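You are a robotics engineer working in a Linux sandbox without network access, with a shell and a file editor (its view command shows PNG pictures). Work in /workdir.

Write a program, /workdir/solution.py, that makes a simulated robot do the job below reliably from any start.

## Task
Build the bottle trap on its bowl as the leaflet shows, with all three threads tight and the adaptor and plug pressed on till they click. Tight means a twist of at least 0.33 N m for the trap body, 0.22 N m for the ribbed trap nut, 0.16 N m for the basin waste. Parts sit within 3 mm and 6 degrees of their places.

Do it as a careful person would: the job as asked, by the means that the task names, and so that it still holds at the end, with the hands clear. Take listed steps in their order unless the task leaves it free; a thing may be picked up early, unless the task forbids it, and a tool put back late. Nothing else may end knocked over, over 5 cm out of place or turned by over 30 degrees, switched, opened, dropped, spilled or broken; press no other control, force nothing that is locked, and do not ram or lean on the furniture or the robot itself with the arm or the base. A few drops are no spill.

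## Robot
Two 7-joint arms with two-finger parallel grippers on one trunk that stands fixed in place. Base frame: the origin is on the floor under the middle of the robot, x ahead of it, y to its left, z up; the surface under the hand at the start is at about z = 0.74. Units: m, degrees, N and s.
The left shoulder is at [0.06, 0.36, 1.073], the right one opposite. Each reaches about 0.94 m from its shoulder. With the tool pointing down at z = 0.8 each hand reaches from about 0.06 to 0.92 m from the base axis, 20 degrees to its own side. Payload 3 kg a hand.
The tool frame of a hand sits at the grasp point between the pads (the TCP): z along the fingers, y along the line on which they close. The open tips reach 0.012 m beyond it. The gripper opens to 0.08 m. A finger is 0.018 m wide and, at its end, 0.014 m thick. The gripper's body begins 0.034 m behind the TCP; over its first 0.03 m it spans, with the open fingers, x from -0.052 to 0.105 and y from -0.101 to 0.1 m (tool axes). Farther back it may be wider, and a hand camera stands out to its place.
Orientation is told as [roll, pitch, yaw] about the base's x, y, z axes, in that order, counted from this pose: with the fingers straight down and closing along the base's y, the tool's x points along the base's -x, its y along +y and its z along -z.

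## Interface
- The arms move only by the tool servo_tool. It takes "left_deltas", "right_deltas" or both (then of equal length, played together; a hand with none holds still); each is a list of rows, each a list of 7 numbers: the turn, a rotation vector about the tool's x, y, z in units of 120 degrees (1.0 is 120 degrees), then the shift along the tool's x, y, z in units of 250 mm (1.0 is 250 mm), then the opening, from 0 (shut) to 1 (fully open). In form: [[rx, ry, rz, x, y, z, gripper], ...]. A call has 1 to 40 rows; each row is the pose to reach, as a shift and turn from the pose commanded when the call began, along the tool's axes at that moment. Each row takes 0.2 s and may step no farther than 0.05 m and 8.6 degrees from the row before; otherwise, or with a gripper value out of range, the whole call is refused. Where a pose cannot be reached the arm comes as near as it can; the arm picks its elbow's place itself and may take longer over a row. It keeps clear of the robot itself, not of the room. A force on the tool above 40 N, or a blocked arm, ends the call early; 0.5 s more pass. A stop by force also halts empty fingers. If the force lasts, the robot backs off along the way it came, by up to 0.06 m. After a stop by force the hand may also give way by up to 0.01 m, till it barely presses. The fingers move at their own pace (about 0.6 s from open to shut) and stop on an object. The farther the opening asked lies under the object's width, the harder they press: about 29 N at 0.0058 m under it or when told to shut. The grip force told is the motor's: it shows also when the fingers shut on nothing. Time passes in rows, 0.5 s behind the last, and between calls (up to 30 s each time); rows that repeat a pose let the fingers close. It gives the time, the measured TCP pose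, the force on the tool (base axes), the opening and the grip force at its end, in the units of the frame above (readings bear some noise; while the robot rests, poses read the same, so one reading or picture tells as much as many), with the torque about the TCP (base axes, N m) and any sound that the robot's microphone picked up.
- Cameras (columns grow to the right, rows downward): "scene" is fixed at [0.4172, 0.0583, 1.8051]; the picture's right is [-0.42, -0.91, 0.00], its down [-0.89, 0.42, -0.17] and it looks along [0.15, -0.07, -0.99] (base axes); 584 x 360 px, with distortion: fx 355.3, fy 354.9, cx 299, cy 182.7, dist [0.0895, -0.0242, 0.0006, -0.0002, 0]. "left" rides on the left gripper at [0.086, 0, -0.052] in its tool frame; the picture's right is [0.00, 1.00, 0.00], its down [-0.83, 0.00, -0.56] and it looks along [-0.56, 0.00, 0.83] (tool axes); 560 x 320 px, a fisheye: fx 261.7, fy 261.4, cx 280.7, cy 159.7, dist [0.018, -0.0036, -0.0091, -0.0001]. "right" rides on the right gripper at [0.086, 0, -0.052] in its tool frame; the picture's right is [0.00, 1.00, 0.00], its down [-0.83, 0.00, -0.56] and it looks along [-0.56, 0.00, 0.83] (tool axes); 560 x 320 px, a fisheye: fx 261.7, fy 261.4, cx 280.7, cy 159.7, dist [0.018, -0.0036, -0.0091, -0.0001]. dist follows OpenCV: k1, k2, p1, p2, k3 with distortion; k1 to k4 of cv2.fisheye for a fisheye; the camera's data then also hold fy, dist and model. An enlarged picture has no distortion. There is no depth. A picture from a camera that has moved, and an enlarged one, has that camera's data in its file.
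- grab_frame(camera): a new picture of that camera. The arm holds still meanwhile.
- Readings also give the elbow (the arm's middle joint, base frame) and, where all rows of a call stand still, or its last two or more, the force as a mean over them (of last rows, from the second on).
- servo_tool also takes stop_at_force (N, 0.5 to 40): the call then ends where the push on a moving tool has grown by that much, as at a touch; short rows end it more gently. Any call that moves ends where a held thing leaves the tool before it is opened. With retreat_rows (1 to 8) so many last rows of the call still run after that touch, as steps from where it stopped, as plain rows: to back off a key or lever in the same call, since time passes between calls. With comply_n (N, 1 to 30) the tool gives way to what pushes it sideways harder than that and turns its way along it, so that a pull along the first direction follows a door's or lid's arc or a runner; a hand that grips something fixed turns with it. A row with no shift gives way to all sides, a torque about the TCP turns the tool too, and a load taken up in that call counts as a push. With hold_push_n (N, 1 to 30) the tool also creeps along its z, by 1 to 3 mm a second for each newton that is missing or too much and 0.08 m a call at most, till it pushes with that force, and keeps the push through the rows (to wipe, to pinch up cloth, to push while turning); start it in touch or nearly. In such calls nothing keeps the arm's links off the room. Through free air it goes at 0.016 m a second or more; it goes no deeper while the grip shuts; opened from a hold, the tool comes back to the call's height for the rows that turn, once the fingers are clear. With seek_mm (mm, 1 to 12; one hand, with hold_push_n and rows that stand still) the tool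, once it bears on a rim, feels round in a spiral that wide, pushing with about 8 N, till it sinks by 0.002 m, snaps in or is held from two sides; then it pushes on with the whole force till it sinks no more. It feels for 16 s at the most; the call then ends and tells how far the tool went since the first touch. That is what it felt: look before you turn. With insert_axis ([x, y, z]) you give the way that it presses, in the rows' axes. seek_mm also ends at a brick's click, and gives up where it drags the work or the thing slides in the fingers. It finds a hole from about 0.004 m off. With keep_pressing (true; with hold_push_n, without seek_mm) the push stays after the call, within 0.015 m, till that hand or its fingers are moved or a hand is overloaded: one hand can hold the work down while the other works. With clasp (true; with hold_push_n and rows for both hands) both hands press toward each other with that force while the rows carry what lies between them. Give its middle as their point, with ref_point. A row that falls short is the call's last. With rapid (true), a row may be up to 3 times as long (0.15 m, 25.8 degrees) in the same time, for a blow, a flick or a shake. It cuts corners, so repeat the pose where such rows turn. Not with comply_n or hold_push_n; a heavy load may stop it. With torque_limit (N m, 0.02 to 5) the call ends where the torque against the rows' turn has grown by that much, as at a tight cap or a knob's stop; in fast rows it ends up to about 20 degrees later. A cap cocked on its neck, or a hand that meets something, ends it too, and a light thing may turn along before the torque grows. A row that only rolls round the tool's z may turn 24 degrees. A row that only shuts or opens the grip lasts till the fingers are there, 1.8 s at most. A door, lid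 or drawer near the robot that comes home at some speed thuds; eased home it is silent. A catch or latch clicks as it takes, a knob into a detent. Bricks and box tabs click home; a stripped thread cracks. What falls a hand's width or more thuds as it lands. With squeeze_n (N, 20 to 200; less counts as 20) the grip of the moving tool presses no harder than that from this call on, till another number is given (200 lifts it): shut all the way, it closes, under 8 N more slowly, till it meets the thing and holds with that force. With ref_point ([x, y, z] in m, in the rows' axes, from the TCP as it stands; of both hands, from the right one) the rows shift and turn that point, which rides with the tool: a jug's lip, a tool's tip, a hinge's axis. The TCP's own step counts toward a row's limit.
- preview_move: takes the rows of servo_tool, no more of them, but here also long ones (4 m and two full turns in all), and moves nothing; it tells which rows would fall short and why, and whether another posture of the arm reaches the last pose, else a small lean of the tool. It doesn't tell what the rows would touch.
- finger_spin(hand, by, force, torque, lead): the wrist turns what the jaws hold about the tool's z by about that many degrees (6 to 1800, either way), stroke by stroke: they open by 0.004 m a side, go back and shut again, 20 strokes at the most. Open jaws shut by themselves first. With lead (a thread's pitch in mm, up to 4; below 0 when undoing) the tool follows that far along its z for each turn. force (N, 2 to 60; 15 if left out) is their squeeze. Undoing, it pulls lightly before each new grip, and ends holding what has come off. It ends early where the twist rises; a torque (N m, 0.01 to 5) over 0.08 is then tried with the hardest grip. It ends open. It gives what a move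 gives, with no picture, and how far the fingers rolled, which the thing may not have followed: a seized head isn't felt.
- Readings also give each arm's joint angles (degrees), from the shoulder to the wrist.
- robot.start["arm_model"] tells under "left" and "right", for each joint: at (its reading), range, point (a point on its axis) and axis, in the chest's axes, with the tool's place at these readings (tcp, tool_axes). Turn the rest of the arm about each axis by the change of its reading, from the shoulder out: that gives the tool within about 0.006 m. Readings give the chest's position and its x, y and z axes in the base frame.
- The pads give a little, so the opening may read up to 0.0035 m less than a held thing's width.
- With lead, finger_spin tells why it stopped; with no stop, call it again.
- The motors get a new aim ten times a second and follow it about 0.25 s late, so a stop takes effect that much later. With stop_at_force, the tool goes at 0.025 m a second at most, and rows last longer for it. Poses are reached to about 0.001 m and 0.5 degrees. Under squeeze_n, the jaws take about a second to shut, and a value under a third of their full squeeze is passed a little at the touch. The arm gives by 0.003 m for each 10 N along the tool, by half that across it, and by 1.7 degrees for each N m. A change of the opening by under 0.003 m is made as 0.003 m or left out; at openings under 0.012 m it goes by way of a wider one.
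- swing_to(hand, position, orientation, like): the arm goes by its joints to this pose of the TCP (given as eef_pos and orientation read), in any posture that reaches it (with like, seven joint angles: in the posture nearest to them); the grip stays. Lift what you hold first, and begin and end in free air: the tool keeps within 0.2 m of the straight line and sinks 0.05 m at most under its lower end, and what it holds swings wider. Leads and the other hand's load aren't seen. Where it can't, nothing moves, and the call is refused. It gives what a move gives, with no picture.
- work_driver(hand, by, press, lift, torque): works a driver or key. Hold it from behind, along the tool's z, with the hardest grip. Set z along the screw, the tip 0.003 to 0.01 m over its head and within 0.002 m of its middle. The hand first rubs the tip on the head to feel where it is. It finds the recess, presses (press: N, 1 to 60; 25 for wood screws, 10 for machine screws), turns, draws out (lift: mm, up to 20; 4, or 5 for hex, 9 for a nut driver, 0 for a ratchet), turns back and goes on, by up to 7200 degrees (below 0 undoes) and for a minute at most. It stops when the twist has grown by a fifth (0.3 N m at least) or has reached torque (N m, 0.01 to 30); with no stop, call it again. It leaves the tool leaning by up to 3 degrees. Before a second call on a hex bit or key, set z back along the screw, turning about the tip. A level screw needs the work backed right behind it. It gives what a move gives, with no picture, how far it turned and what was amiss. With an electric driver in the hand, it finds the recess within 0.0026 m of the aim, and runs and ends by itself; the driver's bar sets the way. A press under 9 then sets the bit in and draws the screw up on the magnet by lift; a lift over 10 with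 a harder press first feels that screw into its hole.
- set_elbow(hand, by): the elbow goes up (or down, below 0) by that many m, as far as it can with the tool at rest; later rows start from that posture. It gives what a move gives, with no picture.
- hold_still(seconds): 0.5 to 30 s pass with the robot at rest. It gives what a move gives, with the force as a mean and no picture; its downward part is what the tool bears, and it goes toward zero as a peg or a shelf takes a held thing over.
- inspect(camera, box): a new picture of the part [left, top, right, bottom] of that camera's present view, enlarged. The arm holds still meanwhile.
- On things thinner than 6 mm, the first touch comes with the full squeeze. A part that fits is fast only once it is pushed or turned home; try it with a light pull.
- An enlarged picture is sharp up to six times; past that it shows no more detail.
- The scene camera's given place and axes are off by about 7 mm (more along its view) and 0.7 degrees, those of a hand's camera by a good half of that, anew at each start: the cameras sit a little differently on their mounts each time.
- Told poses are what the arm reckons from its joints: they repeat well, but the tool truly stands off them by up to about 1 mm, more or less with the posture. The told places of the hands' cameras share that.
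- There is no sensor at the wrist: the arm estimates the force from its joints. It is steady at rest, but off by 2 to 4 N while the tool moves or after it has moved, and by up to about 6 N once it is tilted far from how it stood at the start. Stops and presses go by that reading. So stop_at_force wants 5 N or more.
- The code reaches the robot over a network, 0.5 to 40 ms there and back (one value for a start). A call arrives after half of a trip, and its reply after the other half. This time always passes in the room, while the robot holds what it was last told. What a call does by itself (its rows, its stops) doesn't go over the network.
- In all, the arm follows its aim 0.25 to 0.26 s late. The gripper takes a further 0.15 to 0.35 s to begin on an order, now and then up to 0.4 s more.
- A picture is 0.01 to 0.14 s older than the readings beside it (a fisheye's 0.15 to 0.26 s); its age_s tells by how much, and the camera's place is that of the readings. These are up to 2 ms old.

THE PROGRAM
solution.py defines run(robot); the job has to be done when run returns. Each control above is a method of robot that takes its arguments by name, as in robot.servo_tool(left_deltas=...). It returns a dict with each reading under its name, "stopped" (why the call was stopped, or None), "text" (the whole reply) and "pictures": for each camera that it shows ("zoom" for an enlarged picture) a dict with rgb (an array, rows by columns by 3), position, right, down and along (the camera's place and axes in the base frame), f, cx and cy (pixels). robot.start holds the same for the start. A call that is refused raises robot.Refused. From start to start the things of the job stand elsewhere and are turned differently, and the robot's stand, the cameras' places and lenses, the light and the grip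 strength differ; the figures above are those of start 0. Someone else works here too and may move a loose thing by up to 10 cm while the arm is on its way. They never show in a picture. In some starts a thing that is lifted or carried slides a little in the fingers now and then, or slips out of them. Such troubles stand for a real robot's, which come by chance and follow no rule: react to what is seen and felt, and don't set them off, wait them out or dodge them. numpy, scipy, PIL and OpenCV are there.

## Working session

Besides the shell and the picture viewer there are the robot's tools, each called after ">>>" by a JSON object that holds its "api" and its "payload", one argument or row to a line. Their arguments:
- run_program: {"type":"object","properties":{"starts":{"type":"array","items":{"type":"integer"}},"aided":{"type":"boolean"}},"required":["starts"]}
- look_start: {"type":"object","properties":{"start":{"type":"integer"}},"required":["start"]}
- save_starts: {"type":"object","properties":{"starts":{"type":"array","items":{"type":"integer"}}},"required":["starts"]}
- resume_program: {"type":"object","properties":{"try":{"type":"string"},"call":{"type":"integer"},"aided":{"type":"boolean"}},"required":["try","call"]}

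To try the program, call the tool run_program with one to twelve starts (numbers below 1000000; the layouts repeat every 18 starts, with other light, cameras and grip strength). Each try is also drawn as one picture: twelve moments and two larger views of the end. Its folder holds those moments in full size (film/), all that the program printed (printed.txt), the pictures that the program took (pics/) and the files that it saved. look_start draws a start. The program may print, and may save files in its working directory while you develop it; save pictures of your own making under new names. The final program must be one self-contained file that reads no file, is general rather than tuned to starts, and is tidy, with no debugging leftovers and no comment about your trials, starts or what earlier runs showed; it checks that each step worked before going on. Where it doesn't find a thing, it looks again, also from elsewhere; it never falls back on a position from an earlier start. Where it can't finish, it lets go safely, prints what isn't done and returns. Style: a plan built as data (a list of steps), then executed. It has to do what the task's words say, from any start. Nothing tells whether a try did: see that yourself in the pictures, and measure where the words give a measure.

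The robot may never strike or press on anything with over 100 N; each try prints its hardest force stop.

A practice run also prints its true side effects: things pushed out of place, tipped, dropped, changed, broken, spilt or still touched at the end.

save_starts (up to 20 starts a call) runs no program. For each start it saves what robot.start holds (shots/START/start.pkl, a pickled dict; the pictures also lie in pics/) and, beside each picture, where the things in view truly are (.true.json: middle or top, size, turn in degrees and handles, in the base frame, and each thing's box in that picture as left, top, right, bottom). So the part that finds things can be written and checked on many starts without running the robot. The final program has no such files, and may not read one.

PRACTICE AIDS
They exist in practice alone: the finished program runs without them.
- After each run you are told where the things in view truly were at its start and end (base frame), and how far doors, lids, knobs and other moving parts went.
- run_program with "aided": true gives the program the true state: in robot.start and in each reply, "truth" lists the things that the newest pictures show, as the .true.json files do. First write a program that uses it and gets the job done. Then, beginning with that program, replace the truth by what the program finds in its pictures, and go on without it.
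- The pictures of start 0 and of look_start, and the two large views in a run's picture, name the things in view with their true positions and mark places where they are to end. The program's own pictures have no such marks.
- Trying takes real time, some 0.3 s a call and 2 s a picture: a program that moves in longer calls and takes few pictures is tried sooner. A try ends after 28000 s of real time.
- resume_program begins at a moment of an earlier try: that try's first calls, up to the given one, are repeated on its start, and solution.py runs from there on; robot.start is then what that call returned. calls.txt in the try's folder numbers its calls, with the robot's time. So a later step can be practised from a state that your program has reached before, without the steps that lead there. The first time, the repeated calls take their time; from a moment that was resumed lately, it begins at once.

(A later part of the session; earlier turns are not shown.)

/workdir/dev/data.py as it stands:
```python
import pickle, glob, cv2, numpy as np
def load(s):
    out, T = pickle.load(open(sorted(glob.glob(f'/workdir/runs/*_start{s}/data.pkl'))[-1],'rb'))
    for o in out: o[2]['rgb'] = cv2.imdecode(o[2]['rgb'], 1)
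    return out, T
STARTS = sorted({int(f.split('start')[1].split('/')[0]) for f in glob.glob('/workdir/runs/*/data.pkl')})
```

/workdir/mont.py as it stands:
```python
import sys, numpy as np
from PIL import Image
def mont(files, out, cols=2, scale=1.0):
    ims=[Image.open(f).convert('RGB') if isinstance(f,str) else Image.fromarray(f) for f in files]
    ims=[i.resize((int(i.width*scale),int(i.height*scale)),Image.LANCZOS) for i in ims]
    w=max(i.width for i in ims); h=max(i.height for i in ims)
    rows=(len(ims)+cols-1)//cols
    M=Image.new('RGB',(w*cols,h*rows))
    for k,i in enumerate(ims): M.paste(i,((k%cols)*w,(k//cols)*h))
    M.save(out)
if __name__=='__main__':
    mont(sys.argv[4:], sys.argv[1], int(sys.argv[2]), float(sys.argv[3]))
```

```bash
cd /workdir; cat src/d_arms.py; cat dev/env.py dev/t8.py
```

```text
# ---------------------------------------------------------------- the arms

DOWN = turn("y", 180)
LENS = np.array([0.086, 0, -0.052])
WIDEST = 0.08
HAND = np.vstack([Box(low, high, grain=8).skin for low, high in (
    ((-23, -101, -112), (23, 101, -34)), ((-54, -18, -84), (-23, 18, -46)), ((74, -18, -88), (113, 18, -48)),
    ((23, -18, -104), (85, 18, -72)), ((-40, -100, -160), (40, 100, -112)), ((-50, -50, -260), (50, 50, -112)))])


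class Mishap(Exception):
    """Something did not go as meant; the step may try again."""


@lru_cache(maxsize=None)
def fingers(millimetres):
    """The fingers at that opening, in the tool's frame."""
    half = millimetres / 2
    return Shape(*(Box((-width, half, low), (width, half + thick, high), place=turn("z", side))
                   for side in (0, 180)
                   for width, thick, low, high in ((6, 12, 9, 12), (9, 15, -3, 9), (10, 20, -15, -3), (11, 26, -34, -15))))


def gripper(opening):
    return np.vstack([HAND, fingers(round(opening / MM)).skin])


def viewpoint(point, distance, bearing, lean, slant=34):
    """The tool's pose that has the point that far from its camera, slant degrees off the fingers' line."""
    sight = turn("y", -slant)[:3, 2]
    return shift(*point) @ turn("z", bearing) @ turn("y", lean) @ DOWN @ shift(*(-LENS - distance * sight))


class Linkage:
    """An arm's joints, to tell beforehand which poses it reaches and how easily."""
    SEEDS = np.radians([[0, 20, 0, 120, roll, 50, spin] for roll in (-100, 0, 100) for spin in (-150, -45, 60)])

    def __init__(self, model, chest):
        self.rest, (self.low, self.high) = np.radians(model["at"]), np.radians(model["range"]).T
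        self.points, self.axes = apply(chest, np.array(model["point"])), unit(np.array(model["axis"])) @ chest[:3, :3].T
        self.tool = np.eye(4)
        self.tool[:3] = chest[:3] @ np.r_[np.c_[np.transpose(model["tool_axes"]), model["tcp"]], [[0, 0, 0, 1]]]

    def forward(self, joints):
        """For each posture the tool's pose, and each joint's place and axis."""
        turned, moved = np.tile(np.eye(3), (len(joints), 1, 1)), np.zeros((len(joints), 3))
        places, axes = [], []
        for point, axis, angles in zip(self.points, self.axes, (joints - self.rest).T):
            places.append(moved + turned @ point)
            axes.append(turned @ axis)
            turned = turned @ Rotation.from_rotvec(angles[:, None] * axis).as_matrix()
            moved = places[-1] - turned @ point
        poses = np.tile(np.eye(4), (len(joints), 1, 1))
        poses[:, :3, :3], poses[:, :3, 3] = turned, moved
        return poses @ self.tool, np.stack(places, 1), np.stack(axes, 1)

    def solve(self, goals):
        """For each goal a posture with the elbow up, and its strain: infinite where there is none."""
        joints, goals = np.tile(self.SEEDS, (len(goals), 1)), np.repeat(goals, len(self.SEEDS), 0)
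        for left in range(36, 0, -1):
            poses, places, axes = self.forward(joints)
            miss = np.c_[goals[:, :3, 3] - poses[:, :3, 3],
                         0.3 * Rotation.from_matrix(goals[:, :3, :3] @ poses[:, :3, :3].transpose(0, 2, 1)).as_rotvec()]
            slopes = np.concatenate([np.cross(axes, poses[:, None, :3, 3] - places), 0.3 * axes], 2)
            wish = 0.5 * (np.maximum(self.low + 0.3 - joints, 0) - np.maximum(joints - self.high + 0.3, 0))
            wish[:, 2] -= 0.3 * joints[:, 2]
            wish *= left > 5
            rest = (miss - (wish[:, None] @ slopes)[:, 0])[..., None]
            step = wish + (slopes @ np.linalg.solve(slopes.transpose(0, 2, 1) @ slopes + 2e-4 * np.eye(6), rest))[..., 0]
            joints = np.clip(joints + step / np.maximum(1, np.abs(step).max(1, keepdims=True) / 0.4), self.low, self.high)
        room = np.degrees(np.minimum(joints - self.low, self.high - joints))
        stretch = length(places[:, 5] - places[:, 1])
        strain = (np.maximum(0, 40 - np.delete(room, 3, 1)).sum(1) / 20 + np.maximum(0, stretch - 0.64) / 0.04
                  + np.maximum(0, 0.45 - joints[:, 5]) * 5 + 0.3 * np.abs(joints[:, 4]) + np.abs(joints[:, 2]))
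        strain[(length(miss) > MM) | (room.min(1) < 12) | (stretch > 0.712)] = np.inf
        best = strain.reshape(-1, len(self.SEEDS)).argmin(1) + np.arange(0, len(goals), len(self.SEEDS))
        return joints[best], strain[best]


@dataclass
class Load:
    """A part in the fingers: its pose in the tool's frame and the opening that it leaves."""
    name: str
    pose: np.ndarray
    width: float


class Arm:
    """One arm's controls. pose is the measured pose of its tool, aim the commanded one."""

    def __init__(self, robot, side):
        self.robot, self.side, self.sign = robot, side, 1 if side == "left" else -1
        chest = shift(*robot.start["chest position"])
        chest[:3, :3] = np.transpose(robot.start["chest axes"])
        self.linkage = Linkage(robot.start["arm_model"][side], chest)
        self.camera, self.load, self.engaged = Camera(np.zeros(6)), None, False
        self.home = shift(0.33, 0.58 * self.sign, 1.15) @ turn("z", 35 * self.sign) @ DOWN
        self.read(robot.start)
        self.aim, self.opening = self.pose, min(self.width, WIDEST)

    def read(self, reply):
        self.pose = shift(*reply[f"{self.side}_eef_pos"]) @ turn("xyz", reply[f"{self.side}_orientation"]) @ DOWN
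        self.joints, self.width = np.radians(reply[f"{self.side}_joint angles"]), reply[f"{self.side}_width"]
        self.twist = np.dot(reply[f"{self.side}_torque"], self.pose[:3, 2])

    def call(self, control, **arguments):
        try:
            reply = getattr(self.robot, control)(**arguments)
        except self.robot.Refused as refusal:
            raise Mishap(f"{control} was refused: {refusal}") from None
        self.read(reply)
        return reply

    def check_load(self, reply):
        if self.load and ("left the tool" in reply["text"] or self.width < 0.5 * self.load.width):
            title, self.load = PARTS[self.load.name].title, None
            raise Mishap(f"the {title} slipped out of the fingers")

    def follow(self, poses, **options):
        """Play these poses as rows; gives the last reply."""
        for first in range(0, len(poses), 40):
            start, batch = self.aim, poses[first:first + 40]
            changes = [untwist(inverse(start) @ pose) for pose in batch]
            rows = [[*np.degrees(change[3:]) / 120, *change[:3] / 0.25, self.opening / WIDEST] for change in changes]
            reply = self.call("servo_tool", **{f"{self.side}_deltas": np.array(rows).tolist()}, **options)
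            self.aim = batch[-1]
            if "on the row's line" in reply["text"]:
                way = unit(batch[-1][:3, 3] - start[:3, 3])
                self.aim = moved_to(self.aim, start[:3, 3] + way * np.dot(self.pose[:3, 3] - start[:3, 3], way))
            elif reply["stopped"] or not near(self.pose, batch[-1], 5 * MM, 4):
                self.aim = self.pose
            self.check_load(reply)
            if self.aim is not batch[-1]:
                break
        return reply

    def rows_to(self, goal, step, start=None):
        start = self.aim if start is None else start
        distance, degrees = apart(start, goal)
        count = max(1, int(np.ceil(max(distance / step, degrees / 7))))
        return [between(start, goal, (k + 1) / count) for k in range(count)]

    def glide(self, poses):
        """Go through free air along these rows; tells whether the tool got there."""
        reply = self.follow(poses + poses[-1:])
        if reply["stopped"] and "reach" not in reply["stopped"]:
            raise Mishap(f"the {self.side} arm was stopped: {reply['stopped']}")
        if not near(self.pose, self.aim, MM, 0.7):
            self.aim = self.pose
        return near(self.pose, poses[-1], 5 * MM, 3)

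    def move(self, goal, step=0.03):
        if not self.glide(self.rows_to(goal, step)):
            raise Mishap(f"the {self.side} arm fell short")

    def swing(self, goal, joints):
        orientation = Rotation.from_matrix((goal @ DOWN)[:3, :3]).as_euler("xyz", degrees=True)
        reply = self.call("swing_to", hand=self.side, position=goal[:3, 3].tolist(), orientation=orientation.tolist(),
                          like=np.degrees(joints).tolist())
        self.aim = goal if near(self.pose, goal, MM, 0.7) else self.pose
        self.check_load(reply)

    def feel(self, goal, force=6, step=3 * MM):
        """Go straight toward the goal till the tool meets that force; gives the reply."""
        return self.follow(self.rows_to(goal, step), stop_at_force=force)

    def set_jaws(self, opening, squeeze=200):
        self.opening, self.load = min(opening, WIDEST), None
        self.follow([self.aim] * 3, squeeze_n=squeeze)

    def spin(self, **arguments):
        reply = self.call("finger_spin", hand=self.side, **arguments)
        self.aim, self.opening = self.pose, min(self.width, WIDEST)
        return reply

    def look(self, point, radius):
        """An enlarged picture of what lies within that radius of the point."""
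        x, y, z = apply(inverse(self.pose @ shift(*LENS) @ turn("y", -34.3)), point)
        lens = self.robot.start["pictures"][self.side]
        size = np.array(lens["rgb"].shape[1::-1])
        centre = unit(np.array([y, -x])) * np.arctan2(np.hypot(x, y), z) * lens["f"] + (lens["cx"], lens["cy"])
        half = np.clip(lens["f"] * np.arctan(radius / length(np.array([x, y, z]))), 47, size[1] / 2 - 1)
        centre = np.clip(centre, half, size - half)
        box = np.r_[centre - half, centre + half].astype(int).tolist()
        return Picture(self.call("inspect", camera=self.side, box=box)["pictures"]["zoom"], self.camera)

    def look_wide(self):
        return Picture(self.call("grab_frame", camera=self.side)["pictures"][self.side], self.camera)


class Relief:
    """The heights of all that stands on the table. What is clear of it can go straight up and down."""
    CELL, CORNER, SIZE = 2 * MM, (0.1, -0.9), (600, 900)

    def __init__(self, points, floor):
        self.heights, self.grown = np.full(self.SIZE, floor, np.float32), {}
        np.maximum.at(self.heights, self.cells(points), np.float32(points[:, 2]))

    def cells(self, points):
        return tuple(np.clip((points[..., k] - self.CORNER[k]) / self.CELL, 0, self.SIZE[k] - 1).astype(int) for k in (0, 1))

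    def height(self, points, margin):
        """The greatest height within that margin of each point."""
        size = 2 * round(margin / self.CELL) + 1
        if size not in self.grown:
            self.grown[size] = cv2.dilate(self.heights, cv2.getStructuringElement(cv2.MORPH_ELLIPSE, (size, size)))
        return self.grown[size][self.cells(points)]

    def clearance(self, poses, points, margin):
        """For each pose, how far these points of the tool could still sink."""
        clouds = (apply(pose, points) for pose in poses)
        return np.array([(cloud[:, 2] - self.height(cloud, margin)).min() for cloud in clouds])
import sys, glob, time
sys.path[:0]=['/workdir','/workdir/dev']
from mont import mont
from data import load, STARTS
LOW, KN, HI = .3, 3.0, 1.6
for f in sorted(glob.glob('/workdir/src/[a-c]_*.py')): exec(compile(open(f).read(), f, 'exec'))
np.set_printoptions(suppress=True, linewidth=200, precision=2)
TRUE = dict(bowl='trap bowl', seal='bowl seal', dip='dip tube', body='trap body', pipe='inlet pipe', cone='cone seal', slip='slip ring', nut='ribbed trap nut', adaptor='waste adaptor', waste='basin waste', plug='click plug')
def edges_img(p):
    im = p.rgb.copy(); im[p.distance.min(0)==0] = (0,255,255); return im
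def overlay(p, items, s=1, edges=False):
    im = cv2.resize(edges_img(p) if edges else p.rgb, None, fx=s, fy=s, interpolation=cv2.INTER_CUBIC)
    for shape, pose in items:
        P,_ = shape.edges(apply(inverse(pose), p.pose[:3,3]))
        for u in p.pixels(apply(pose,P)):
            if np.abs(u).max()<5000: cv2.circle(im, tuple(np.round(((u+.5)*s-.5)*8).astype(int)), 8, (255,0,255), -1, cv2.LINE_AA, 3)
    return im
ZD=1.0
SHAPES={n:p.shape for n,p in PARTS.items()}
def true_pose(T, n):
    t = T[TRUE[n]]
    if t['tilt'] > 3: return None
    return shift(*t['centre'][:2], t['foot_top_z'][0])
def calib(o, T, verbose=False):
    cams = {}; B = SHAPES['bowl']; tp = true_pose(T,'bowl')
    for side in ('left','right'):
        cam = cams[side] = Camera(np.zeros(6)); pics = [Picture(x[2], cam) for x in o if x[0]=='cal' and x[1]==side]
        for rnd in range(2):
            S=[]; Q=[]
            for p in pics:
                pose = search(B,[tp],[p],.012 if rnd==0 else .002,.0015,.014 if rnd==0 else .002)[0]
                pose,q = fit(B,pose,[p],(5,5,5,1,1,1)); S.append((p,apply(pose,UP*.045))); Q.append(q)
            pt = calibrate(cam,S,.797)
        if verbose: print(side,'err',cam.error*[1e3,1e3,1e3,57.3,57.3,57.3],'bowl',(pt-apply(tp,UP*.045))*1e3,'q',np.array(Q),'\n   ',' '.join(str(np.round((x-pt)@p.pose[:3,:3]*1e3,1)) for p,x in S))
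    return cams
import pickle
def cameras(s): return {k:Camera(v.copy()) for k,v in pickle.load(open('/workdir/dev/bundle.pkl','rb'))[0][s].items()}
BUSY=3

def search(shape, poses, pictures, reach, step, depth, keep=1):
    return [sound(shape,p,pictures[0],pictures,depth,step) for _,p,_ in best_of(slide(shape,poses,pictures[0],reach,step),keep)]
exec(open('/workdir/dev/env.py').read())
exec(open('/workdir/src/d_arms.py').read())
print(len(HAND), len(gripper(.05)))
for s in STARTS:
    o,T=load(s); cams=cameras(s); b=true_pose(T,'bowl'); t=time.time()
    q,bb=find_board([Picture(x[2],Camera(np.zeros(6))) for x in o if x[0]=='wide']); print(s,'board',q,untwist(inverse(b)@bb)*[1e3,1e3,1e3,57,57,57],time.time()-t)
    pics=[Picture(x[2],cams[x[1]]) for x in o if x[0]=='tile']
    places=apply(b,lattice(span(-.22,.22,.09),span(-.5,.5,.09),[0])); wood=apply(b,lattice(span(-.17,.1,.02),span(-.41,.41,.02),[0]))
    known={'bowl':apply(b,UP*.025)}; L=T['bottle trap leaflet']['centre']
    taken=lambda p: any(length((p-k)[:2])<.03 for k in known.values()) or (p[0]>L[0]-.105 and abs(p[1]-L[1])<.22)
    line=''
    for rnd in (0,1):
      for n,P in PARTS.items():
        if n in known: continue
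        S=P.shape; t=time.time(); c=np.array(T[TRUE[n]]['centre'])
        st=S.resting([20,160]) if rnd else [p for p in S.resting([]) if (tilt(p)<1 if n!='body' else 80<tilt(p)<100)]
        q,pose=hunt(P,st,pics,places,wood,taken); ok=pose is not None and length(apply(pose,S.middle)-c)<(.02 if n=='body' else .007)
        line+=f"{n}{'*' if rnd else ''} {q:.2f}{'' if ok else ' WRONG'}{'/%.0f'%tilt(pose) if ok else ''}{' %.0fs'%(time.time()-t) if time.time()-t>2 else ''}; "
        if q>.55: known[n]=apply(pose,S.middle)
    print('   ',line)
```

```bash
cd /workdir; cat base1.py; cat last.sh mont.py dev/data.py; ls runs; cat runs/025_start0/solution.py 2>/dev/null | head -80
```

```text
import time, pickle
import numpy as np
from scipy.spatial.transform import Rotation as Rot
np.set_printoptions(suppress=True, linewidth=200)
VERB = False
R0 = np.diag([-1.0, 1.0, -1.0])
def rpy(o): return Rot.from_euler('xyz', o, degrees=True).as_matrix() @ R0
def to_rpy(R): return Rot.from_matrix(R @ R0).as_euler('xyz', degrees=True)
def extra(r):
    t = ' | '.join(l for l in r['text'].split('\n') if not l.startswith(('left_','right_','clock','chest','left joints','right joints')))
    return t.replace("the force on the tool changed by as much as was asked; the commanded pose now lies on the row's line, as far along as the tool got", 'TOUCH')
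class Arm:
    def __init__(s, robot, side):
        s.robot, s.side = robot, side
        s.take(robot.start); s.sync(); s.grip = min(1.0, s.width/0.08)
        if robot.start[side+'_gripper_force'] > 3: s.grip = 0
    def take(s, r):
        s.r = r
        s.p = np.array(r[s.side+'_eef_pos']); s.R = rpy(r[s.side+'_orientation']); s.width = r[s.side+'_width']
        s.F = np.array(r[s.side+'_contact_force']); s.q = np.array(r[s.side+'_joint angles'])
    def sync(s): s.cp, s.cR = s.p.copy(), s.R.copy()
    def log(s, tag, r, p=None):
        s.take(r)
        print(f"{tag} {s.side[0]} {np.round(s.p,4)} w{s.width} g{r[s.side+'_gripper_force']} F{s.F} {extra(r)[-130:]}" if not VERB else f"{tag} {s.side[0]} {np.round(s.p,4)} {r[s.side+'_orientation']} w{s.width} g{r[s.side+'_gripper_force']} F{s.F} T{r[s.side+'_torque']} t{r['clock']} {extra(r)}")
    def rows(s, p, R, grip, step=0.04, ang=8.0, hold=0):
        d = s.cR.T @ (np.array(p) - s.cp); w = Rot.from_matrix(s.cR.T @ R).as_rotvec(degrees=True)
        n = max(1, int(np.ceil(max(np.linalg.norm(d)/step, np.linalg.norm(w)/ang))))
        rows = [[*(w*k/n/120), *(d*k/n/0.25), grip] for k in range(1, n+1)]
        return [[float(x) for x in r] for r in rows + [rows[-1]]*hold]
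    def move(s, p=None, R=None, w=None, step=0.04, ang=8.0, hold=0, tag='mv', **kw):
        p = s.cp if p is None else np.array(p, float); R = s.cR if R is None else R
        if w is not None: s.grip = w/0.08
        rows = s.rows(p, R, s.grip, step, ang, hold)
        if len(rows) > 40:
            a = Rot.from_matrix(s.cR.T @ R).as_rotvec()
            s.move((s.cp+p)/2, s.cR @ Rot.from_rotvec(a/2).as_matrix(), None, step, ang, **kw)
            return s.move(p, R, None, step, ang, hold, **kw)
        r = s.robot.servo_tool(**{s.side+'_deltas': rows}, **kw)
        s.log(tag, r, p)
        if "on the row's line" in r['text']:
            d = p - s.cp; s.cp = s.cp + d * ((s.p - s.cp) @ d) / (d @ d)
        elif 'now the measured' in r['text'] or r['stopped'] or kw.get('hold_push_n') or kw.get('comply_n'): s.sync()
        else: s.cp, s.cR = p.copy(), R.copy()
        return r
    def spin(s, **kw):
        r = s.robot.finger_spin(hand=s.side, **kw); s.log('spin', r); s.grip = min(1, s.width/0.08); s.sync(); return r
CAM_P = np.array([0.086, 0, -0.052]); CAM_A = np.array([-0.5630, 0, 0.8265])
def view_pose(target, dist, R):
    return np.array(target) - R @ (CAM_P + CAM_A*dist)
def shot(A, c, rad=0.045):
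    Q = A.R.T @ (np.array(c) - A.p) - CAM_P
    X = np.array([Q[1], Q @ [-0.8265,0,-0.563], Q @ CAM_A]); th = np.arctan2(np.hypot(X[0],X[1]), X[2])
    uv = X[:2]/max(1e-9,np.hypot(X[0],X[1]))*th*261.7 + [280.7,159.7]
    h = min(158, max(47, 261.7*rad/np.linalg.norm(Q))); uv = np.clip(uv, h, [560-h, 320-h])
    return A.robot.inspect(camera=A.side, box=[int(uv[0]-h), int(uv[1]-h), int(uv[0]+h), int(uv[1]+h)])
def truth(r, *names):
    for t in r.get('truth', []):
        if t['name'] in names: print('   TRUE', t['name'], t['centre'], 'yaw', t['yaw'], 'tilt', t['tilt'], t['foot_top_z'])
D = rpy([0,0,0])
BOWL = np.array([0.683, 0, 0])
def at(xy, z): return np.array([xy[0], xy[1], z])
def variant():
    k = int(open('/workdir/dev/counter').read()); open('/workdir/dev/counter','w').write(str(k+1)); print('VARIANT', k); return k
def find(r, name):
    for t in r.get('truth', []):
        if t['name'] == name: return t
def Rx(a): return Rot.from_euler('x', a, degrees=True).as_matrix()
def Ry(a): return Rot.from_euler('y', a, degrees=True).as_matrix()
def Rz(a): return Rot.from_euler('z', a, degrees=True).as_matrix()
def path(A, poses, tag='path', **kw):
    rows = []
    for p, R, w in poses:
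        d = A.cR.T @ (np.array(p) - A.cp); v = Rot.from_matrix(A.cR.T @ R).as_rotvec(degrees=True)
        rows.append([float(x) for x in (*(v/120), *(d/.25), w/.08)])
    r = A.robot.servo_tool(**{A.side+'_deltas': rows}, **kw); A.log(tag, r, poses[-1][0]); A.grip = poses[-1][2]/.08
    if r['stopped']: A.sync()
    else: A.cp, A.cR = np.array(poses[-1][0]), poses[-1][1]
    return r
d=$(ls -d /workdir/runs/* | tail -1); cols=${1:-4}; sc=${2:-0.7}; from=${3:-1}; n=${4:-100}
python3 /workdir/mont.py /workdir/view/a.png $cols $sc $(ls $d/pics/*zoom.png | tail -n +$from | head -$n); echo $d
import sys, numpy as np
from PIL import Image
def mont(files, out, cols=2, scale=1.0):
    ims=[Image.open(f).convert('RGB') if isinstance(f,str) else Image.fromarray(f) for f in files]
    ims=[i.resize((int(i.width*scale),int(i.height*scale)),Image.LANCZOS) for i in ims]
    w=max(i.width for i in ims); h=max(i.height for i in ims)
    rows=(len(ims)+cols-1)//cols
    M=Image.new('RGB',(w*cols,h*rows))
    for k,i in enumerate(ims): M.paste(i,((k%cols)*w,(k//cols)*h))
    M.save(out)
if __name__=='__main__':
    mont(sys.argv[4:], sys.argv[1], int(sys.argv[2]), float(sys.argv[3]))
import pickle, glob, cv2, numpy as np
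def load(s):
    out, T = pickle.load(open(sorted(glob.glob(f'/workdir/runs/*_start{s}/data.pkl'))[-1],'rb'))
    for o in out: o[2]['rgb'] = cv2.imdecode(o[2]['rgb'], 1)
    return out, T
STARTS = sorted({int(f.split('start')[1].split('/')[0]) for f in glob.glob('/workdir/runs/*/data.pkl')})
002_start1
003_start0
004_start0
005_start0
006_start0
007_start0
008_start0
009_start0
010_start18
011_start36
012_start54
013_start0
014_start0
014_start18
014_start36
014_start54
015_start0
015_start18
016_start0
017_start0
018_start0
019_start0
020_start0
021_start0
022_start0
023_start0
024_start0
025_start109
025_start111
025_start112
025_start115
025_start116
025_start121
```

View /workdir/start0/pics/000_scene.png

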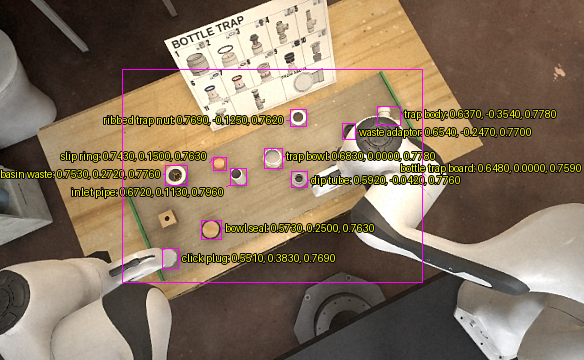

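```bash
cd /workdir; python3 - <<'E'
import json,glob
names=['trap bowl','dip tube','trap body','inlet pipe','ribbed trap nut','waste adaptor','basin waste','click plug','bottle trap leaflet']
for s in range(18):
    T={}
    for f in glob.glob(f'shots/{s}/pics/*.true.json'):
        d=json.load(open(f))
        if isinstance(d,dict): d=d.get('things',d.get('truth',d))
        for t in d: T[t['name']]=t
    print(s,' '.join(f"{n.split()[-1][:4]}({T[n]['centre'][0]:.2f},{T[n]['centre'][1]:.2f}{',y%.0f'%T[n]['yaw'] if n=='trap body' else ''}{',t%.0f'%T[n]['tilt'] if T[n].get('tilt',0)>3 and 'leaf' not in n else ''})" if n in T else n[:4]+'?' for n in names))
print(json.dumps(T['trap body']))
E
cat runs/025_start109/solution.py | sed -n '/^def run/,$p' | head -60; for r in 016 017 018 019 020 024; do echo == $r; sed -n '/^def run/,$p' runs/${r}_start0/solution.py | head -50; done
```

```text
0 bowl(0.68,0.00) tube(0.59,-0.04) body(0.64,-0.35,y-26,t92) pipe(0.67,0.11) nut(0.77,-0.12) adap(0.65,-0.25) wast(0.75,0.27) plug(0.55,0.38) bott?
1 bowl(0.63,-0.05) tube(0.49,-0.07) body(0.70,-0.33,y29,t92) pipe(0.57,0.09) nut(0.60,-0.15) adap(0.45,-0.28) wast(0.65,0.18) plug(0.56,0.39) leaf(0.88,-0.02)
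2 bowl(0.58,-0.05) tube(0.46,-0.02) body(0.66,-0.30,y67,t92) pipe(0.52,0.09) nut(0.67,-0.04) adap(0.48,-0.39) wast(0.59,0.19) plug(0.65,0.26) bott?
3 bowl(0.53,0.00) tube(0.74,0.23,t180) body(0.36,-0.30,y-22,t92) pipe(0.47,-0.02) nut(0.44,0.07) adap(0.62,-0.26) wast(0.59,0.36) plug(0.42,0.38) leaf(0.79,-0.03)
4 bowl(0.53,-0.05) tube(0.39,-0.02) body(0.56,-0.35,y77,t92) pipe(0.50,0.04) nut(0.66,-0.10,t21) adap(0.39,-0.37) wast(0.52,0.18) plug(0.55,0.31) leaf(0.80,-0.05)
5 bowl(0.68,-0.05) tube(0.52,-0.13) body(0.60,-0.39,y-29,t92) pipe(0.68,0.08) nut(0.76,-0.11) adap(0.60,-0.29) wast(0.54,0.32) plug(0.78,0.22) leaf(0.93,-0.07)
6 bowl(0.58,0.00) tube(0.65,0.21) body(0.63,-0.32,y-26,t92) pipe(0.52,0.03) nut(0.62,-0.20) adap(0.42,-0.23) wast(0.58,0.40) plug(0.49,0.39) leaf(0.83,-0.01)
7 bowl(0.73,0.00) tube(0.82,-0.08) body(0.76,-0.33,y-99,t92) pipe(0.70,0.08) nut(0.54,0.05,t28) adap(0.69,-0.29) wast(0.70,0.29) plug(0.62,0.38) bott?
8 bowl(0.73,-0.15) tube(0.58,-0.01) body(0.69,-0.47,y-52,t92) pipe(0.67,0.00) nut(0.66,-0.19) adap(0.57,-0.48) wast(0.57,0.18) plug(0.79,0.16) bott?
9 bowl(0.58,-0.05) tube(0.44,-0.13) body(0.60,-0.37,y-133,t92) pipe(0.56,0.08) nut(0.43,0.08) adap(0.47,-0.40) wast(0.64,0.24) plug(0.42,0.28) leaf(0.82,0.06)
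10 bowl(0.63,-0.10) tube(0.49,-0.14) body(0.59,-0.39,y-79,t92) pipe(0.58,-0.02) nut(0.45,-0.25) adap(0.47,-0.36) wast(0.69,0.13) plug(0.69,0.28) bott?
11 bowl(0.68,-0.10) tube(0.53,-0.14) body(0.57,-0.42,y-126,t92) pipe(0.65,0.01) nut(0.80,-0.07) adap(0.70,-0.42) wast(0.74,0.19) plug(0.72,0.28) leaf(0.95,-0.09)
12 bowl(0.68,0.00) tube(0.76,-0.10) body(0.71,-0.30,y-65,t92) pipe(0.67,0.12) nut(0.81,0.12,t22) adap(0.51,-0.30) wast(0.73,0.38) plug(0.74,0.27) bott?
13 bowl(0.53,-0.10) tube(0.58,-0.17) body(0.47,-0.42,y147,t92) pipe(0.47,0.06) nut(0.41,-0.15) adap(0.60,-0.33) wast(0.60,0.24) plug(0.54,0.14) leaf(0.76,-0.21)
14 bowl(0.58,-0.10) tube(0.49,-0.18) body(0.51,-0.33,y-167,t92) pipe(0.61,-0.03) nut(0.66,-0.14) adap(0.55,-0.43) wast(0.62,0.13) plug(0.48,0.24) leaf(0.85,-0.09)
15 bowl(0.68,0.00) tube(0.53,0.08) body(0.67,-0.32,y58,t92) pipe(0.60,0.09) nut(0.68,-0.09) adap(0.57,-0.33) wast(0.54,0.37) plug(0.76,0.28) bott?
16 bowl(0.73,-0.05) tube(0.58,0.12) body(0.72,-0.30,y36,t92) pipe(0.66,-0.02) nut(0.58,-0.13) adap(0.59,-0.36) wast(0.64,0.32) plug(0.78,0.32) bott?
17 bowl(0.53,0.05) tube(0.58,-0.02) body(0.49,-0.22,y49,t92) pipe(0.52,0.23) nut(0.35,0.08) adap(0.36,-0.21) wast(0.61,0.29) plug(0.56,0.42) leaf(0.79,0.15)
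{"name": "trap body", "centre": [0.487, -0.221, 0.778], "size": [0.084, 0.056, 0.076], "yaw": 49.0, "tilt": 92, "foot_top_z": [0.742, 0.813], "box": [-7, 104, 26, 149]}
def run(robot):
    L = Arm(robot, 'left'); B = Arm(robot, 'right'); out = []; T = {t['name']: t for t in robot.start['truth']}; t0 = time.time()
    def keep(tag, A, r):
        pic = dict(list(r['pictures'].values())[0]); pic['rgb'] = cv2.imencode('.png', pic['rgb'])[1]
        out.append((tag, A.side, pic, A.p, A.R, A.width))
        for t in r['truth']: T[t['name']] = t
    park = {'left': [.42,.47,1.15], 'right': [.42,-.5,1.15]}
    for A, y in ((L,.25),(B,-.33)):
        swing(A, [.45,y,1.15], D); keep('wide', A, robot.grab_frame(camera=A.side))
    swing(B, park['right'], D)
    b = np.array([*T['bottle trap board']['centre'][:2], .76]); bowl = b + [.035,0,.025]
    for A, sg in ((L,1),(B,-1)):
        for dy, yaws in ((.4,(30,-30)),(.2,(-30,30)),(0,(-30,))):
            for yaw in yaws:
                R = Rz(sg*yaw)@D
                if swing(A, view_pose(b+[0,sg*dy,0], .42, R), R): keep('tile', A, robot.inspect(camera=A.side, box=[175,55,385,265]))
        az = np.degrees(np.arctan2(bowl[1]-sg*.36, bowl[0]-.06))
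        for yaw, pitch, d, side in ((0,-25,.19,0),(70,0,.17,.04),(-70,0,.17,-.04),(0,20,.25,0),(0,0,.17,0),(0,-10,.3,.1)):
            R = Rz(az+yaw)@Ry(pitch)@D
            if swing(A, view_pose(bowl+R[:,1]*side, d, R), R): keep('cal', A, shot(A, bowl, .05))
            else: print('no', A.side, yaw, pitch)
        for n, t in list(T.items()):
            c = np.array(t['centre'])
            if 'board' in n or 'leaflet' in n or 'tile' in n or n == 'trap bowl' or c[2] < .7 or (c[1] > 0) != (sg > 0): continue
            az = np.degrees(np.arctan2(c[1]-sg*.36, c[0]-.06))
            for yaw in (-45, 45):
                R = Rz(az+yaw)@Ry(-8)@D
                if swing(A, view_pose(c, .21, R), R): keep(n, A, shot(A, c, .03+.5*max(t['size'])))
        swing(A, park[A.side], D)
    pickle.dump((out, T), open('data.pkl','wb')); print(len(out), time.time()-t0)
== 016
def run(robot):
    L = Arm(robot, 'left'); A = L; n = 'bowl seal'; B = Arm(robot, 'right')
    s = np.array([0.573,0.25])
    A.move(at(s,.85), D, w=.066)
    A.move(at(s,.770), D)
    A.move(w=.053, hold=2, tag='grip')
    piv = at(s-[0,.0257], .761); R = Rx(6) @ D; p = piv + Rx(6) @ (A.cp - piv)
    path(A, [(p,R,.053),(p-[0,.003,0],R,.053)])
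    truth(A.move(w=.066, hold=2), n)
    r = A.move(A.cp+[0,0,.025], D); t = find(r, n)
    g = np.array(t['centre'][:2]) + [0,.0243]
    A.move(at(g,.795), D, w=.014)
    A.move(at(g,.778), D, step=.005)
    A.move(w=0, hold=2, tag='grip', squeeze_n=20)
    truth(A.move(A.cp+[0,0,.1]), n)
    B.move([.5,-.3,1.0], D)
    g = BOWL[:2]+[0,.0248]
    A.move(at(g,.88), D)
    A.move(at(g,.825), D)
    truth(shot(A, at(BOWL,.805)), n)
    truth(A.move(at(g,.808), D, step=.002, stop_at_force=5), n)
    truth(shot(A, at(BOWL,.805)), n)
    truth(A.move(w=.012, hold=3), n)
    truth(shot(A, at(BOWL,.805)), n)
    A.move(A.cp+[0,0,.03])
    truth(shot(A, at(BOWL,.8)), n)
    A.move([.55,.3,.95], D)
    a = np.array([np.cos(np.radians(-116)), np.sin(np.radians(-116)), 0]); Z = np.array([0,0,1.])
    z = (-a-Z)/2**.5; x = (-a+Z)/2**.5; R = np.c_[x, np.cross(z,x), z]
    p = np.array([.6412,-.3144,.7803]) + a*.0735
    for yaw in (-116, 244):
        rows = []
        for pp, RR in [(B.cp, Rz(yaw/2)@D), (p+[0,0,.12], Rz(yaw)@D), (p+[0,0,.1], R), (p, R)]:
            d = B.cR.T @ (pp - B.cp); v = Rot.from_matrix(B.cR.T @ RR).as_rotvec(degrees=True)
            rows.append([float(x) for x in (*(v/120), *(d/.25), 1)])
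        t0 = time.time(); r = robot.preview_move(right_deltas=rows); print(time.time()-t0, {k:v for k,v in r.items() if k not in ('truth',)})
    print(robot.start['arm_model']['right'])
== 017
def run(robot):
    A = Arm(robot, 'left'); B = Arm(robot, 'right')
    s = [.592,-.042]
    B.move(at(s,.88), D, w=.05)
    B.move(at(s,.800))
    B.move(w=0, hold=2, squeeze_n=20)
    B.move(at(s,.88)); B.move(at(BOWL,.88)); B.move(at(BOWL,.826))
    truth(B.move(at(BOWL,.812), step=.002, stop_at_force=5), 'dip tube')
    B.move(w=.05, hold=2); truth(B.move(at(BOWL,.95)), 'dip tube')
    n = 'trap body'
    a = np.array([np.cos(np.radians(-116)), np.sin(np.radians(-116)), 0]); Z = np.array([0,0,1.])
    z = (-a-Z)/2**.5; x = (-a+Z)/2**.5; R = np.c_[x, np.cross(z,x), z]
    p = np.array([.6412,-.3144,.7803]) + a*.0735
    B.move(p+[0,0,.15], Rz(-60)@D, w=.06)
    VERB = True
    B.move(p-z*.06+[0,0,.03], R); print(B.q)
    B.move(p, R); print(B.q)
    shot(B, p-a*.035, .07)
    truth(B.move(w=0, hold=2, squeeze_n=40), n)
    truth(B.move(p+[0,0,.15]), n)
    shot(B, B.p-a*.035, .07)
    z = (a-Z)/2**.5; x = (-a-Z)/2**.5; R2 = np.c_[x, np.cross(z,x), z]
    R3 = Rz(116+20) @ R2   # pointing forward
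    truth(B.move([.62,-.2,.98], Rz(60)@np.c_[-a, np.cross(-Z,-a), -Z]), n); print(B.q)
    truth(B.move([.62,-.1,.95], R3), n); print(B.q)
    truth(B.move(at(BOWL,.92), R3), n); print(B.q)
    shot(B, at(BOWL,.85), .08)
== 018
def run(robot):
    global VERB
    A = Arm(robot, 'left'); B = Arm(robot, 'right'); n = 'trap body'
    B.move(at(BOWL,.885))
    truth(B.move(at(BOWL,.86), step=.002, stop_at_force=6), n)
    shot(B, at(BOWL,.83), .06)
    truth(B.move(w=.056, hold=2), n, 'bowl seal')
    B.move(B.cp - B.cR[:,2]*.05)
    B.move(at(BOWL,.95), D)
    shot(B, at(BOWL,.83), .06)
    r = B.move(at(BOWL,.877), D); print(B.q)
    VERB = True
    truth(B.spin(by=180, force=15, torque=.45, lead=3), n, 'bowl seal'); print(B.q)
    truth(B.spin(by=1500, force=15, torque=.45, lead=3), n, 'bowl seal'); print(B.q)
    shot(B, at(BOWL,.83), .06)
== 019
def run(robot):
    global VERB
    A = Arm(robot, 'left'); B = Arm(robot, 'right')
    B.move(at(BOWL,.95)); B.move([.55,-.3,.95], D)
    n = 'inlet pipe'; s = [.672,.113]
    A.move(at(s,.92), Rz(-90)@D, w=.05); A.move(at(s,.829)); A.move(w=0, hold=2, squeeze_n=20)
    A.move(at(s,.97)); A.move(at(BOWL,.97)); A.move(at(BOWL,.955))
    truth(A.move(at(BOWL,.885), step=.004, stop_at_force=6), n)
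    truth(A.move(w=.05, hold=2), n); A.move(at(BOWL,.96)); shot(A, at(BOWL,.88), .05); A.move([.55,.3,.95], D)
    n = 'cone seal'; s = np.array([.573,-.15]); g = s - [0,.0166]
    B.move(at(g,.87), D, w=.014); B.move(at(g,.782)); B.move(at(g,.770), step=.002, stop_at_force=5)
    B.move(w=0, hold=2, squeeze_n=20); truth(B.move(at(g,.95)), n)
    g = BOWL[:2] - [0,.0166]
    B.move(at(g,.95)); B.move(at(g,.93)); shot(B, at(BOWL,.91), .04)
    truth(B.move(at(g,.912), step=.002, stop_at_force=5), n); shot(B, at(BOWL,.9), .04)
    truth(B.move(w=.012, hold=3), n); B.move(at(g,.95)); truth(shot(B, at(BOWL,.89), .04), n)
    B.move([.55,-.3,.95], D)
    n = 'slip ring'; s = [.743,.15]
    A.move(at(s,.87), D, w=.052); A.move(at(s,.769)); A.move(w=0, hold=2, squeeze_n=20)
    A.move(at(s,.95)); A.move(at(BOWL,.95)); A.move(at(BOWL,.92))
    truth(A.move(at(BOWL,.875), step=.003, stop_at_force=5), n, 'cone seal'); shot(A, at(BOWL,.88), .04)
    truth(A.move(w=.052, hold=2), n, 'cone seal'); A.move(at(BOWL,.95)); shot(A, at(BOWL,.88), .04); A.move([.55,.3,.95], D)
    n = 'ribbed trap nut'; s = [.769,-.125]
    B.move(at(s,.87), D, w=.066); B.move(at(s,.772)); B.move(w=0, hold=2, squeeze_n=20)
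    B.move(at(s,.96)); B.move(at(BOWL,.96)); B.move(at(BOWL,.935))
    truth(B.move(at(BOWL,.88), step=.003, stop_at_force=6), n, 'slip ring', 'cone seal'); shot(B, at(BOWL,.88), .04)
    VERB = True
    truth(B.spin(by=1500, force=15, torque=.30, lead=2.5), n, 'slip ring', 'cone seal', 'inlet pipe', 'trap body')
    B.move(at(BOWL,.95)); shot(B, at(BOWL,.88), .04)
== 020
def run(robot):
    global VERB
    A = Arm(robot, 'left'); B = Arm(robot, 'right'); t0 = time.time()
    n = 'waste adaptor'; s = [.654,-.247]
    B.move(at(s,.97), D, w=.066); B.move(at(s,.784)); B.move(w=0, hold=2, squeeze_n=60)
    B.move(at(s,.97)); B.move(at(BOWL,.97)); B.move(at(BOWL,.947))
    truth(B.move(at(BOWL,.92), step=.002, stop_at_force=6), n)
    VERB = True
    truth(B.move(hold=14, hold_push_n=15), n)
    truth(B.move(hold=14, hold_push_n=30), n)
    B.move(B.cp, w=.066, hold=2); truth(B.move(at(BOWL,.99)), n); shot(B, at(BOWL,.91), .04); VERB = False
    B.move([.55,-.3,1.0], D); print(time.time()-t0)
    n = 'basin waste'; s = [.753,.272]
    A.move(at(s,.9), D, w=.075); A.move(at(s,.801)); A.move(w=0, hold=2, squeeze_n=25)
    A.move(at(s,1.01)); A.move(at(BOWL,1.01)); A.move(at(BOWL,.982))
    truth(A.move(at(BOWL,.95), step=.002, stop_at_force=6), n); shot(A, at(BOWL,.94), .04)
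    VERB = True; print(time.time()-t0)
    truth(A.spin(by=1500, force=15, torque=.22, lead=2.5), n, 'waste adaptor', 'inlet pipe', 'ribbed trap nut', 'trap body'); print(time.time()-t0)
    A.move(at(BOWL,1.03)); shot(A, at(BOWL,.95), .04); VERB = False
    n = 'click plug'; s = [.551,.383]
    A.move(at(s,1.03), D, w=.07); A.move(at(s,.788)); A.move(w=0, hold=2, squeeze_n=40)
    A.move(at(s,1.03)); A.move(at(BOWL,1.03)); A.move(at(BOWL,1.005))
    truth(A.move(at(BOWL,.96), step=.002, stop_at_force=6), n); shot(A, at(BOWL,.96), .04); VERB = True
    truth(A.move(hold=14, hold_push_n=15), n)
    truth(A.move(hold=14, hold_push_n=30), n)
    A.move(w=.07, hold=2); truth(A.move(at(BOWL,1.03)), n, 'basin waste'); shot(A, at(BOWL,.96), .04)
    A.move([.58,0,.95], Ry(-45)@D);  shot(A, at(BOWL,.9), .1); print(time.time()-t0)
== 024
def run(robot):
    global VERB
    A = Arm(robot, 'left'); B = Arm(robot, 'right'); t0 = time.time(); VERB = True; n = 'basin waste'
    A.move(w=.075, hold=2); A.move(at(BOWL,1.03))
    R = Rz(-88) @ Ry(-95) @ D; p = at(BOWL,.900)
    swing(A, p - R[:,2]*.09 + [0,.03,.1], R)
    A.move(p - R[:,2]*.07, w=.06); print(A.q); shot(A, at(BOWL,.92), .06)
    A.move(p, step=.01); print(A.q); A.move(w=0, hold=3, squeeze_n=200); shot(A, at(BOWL,.92), .06)
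    swing(B, at(BOWL,1.06), Rz(60)@D); B.move(w=.075)
    r = B.move(at(BOWL,.972)); truth(shot(A, at(BOWL,.93), .07), n)
    if abs(B.p[2]-.972) > .002: return
    for k in range(2):
        r = B.spin(by=1500, force=15, torque=.24, lead=2.4); truth(r, n, 'waste adaptor', 'inlet pipe'); print(time.time()-t0, r['left_torque'], r['left_contact_force'])
        if r['stopped'] or 'rose' in r['text']: break
    shot(A, at(BOWL,.93), .07)
    B.move(B.cp+[0,0,.06]); swing(B, [.5,-.3,1.05], D)
    A.move(w=.06, hold=2); A.move(p - R[:,2]*.08); A.move(A.cp+[0,.03,.12])
    n = 'click plug'; s = [.551,.383]
    swing(A, at(s,.95), D); A.move(w=.07); A.move(at(s,.788)); A.move(w=0, hold=2, squeeze_n=40)
    A.move(at(s,1.04)); A.move(at(BOWL,1.04)); A.move(at(BOWL,1.0))
    truth(A.move(at(BOWL,.96), step=.002, stop_at_force=6), n); shot(A, at(BOWL,.96), .04)
    truth(A.move(hold=14, hold_push_n=15), n)
    truth(A.move(hold=14, hold_push_n=30), n)
    A.move(w=.07, hold=2); truth(A.move(at(BOWL,1.03)), n, 'basin waste'); shot(A, at(BOWL,.96), .04); print(time.time()-t0)
```

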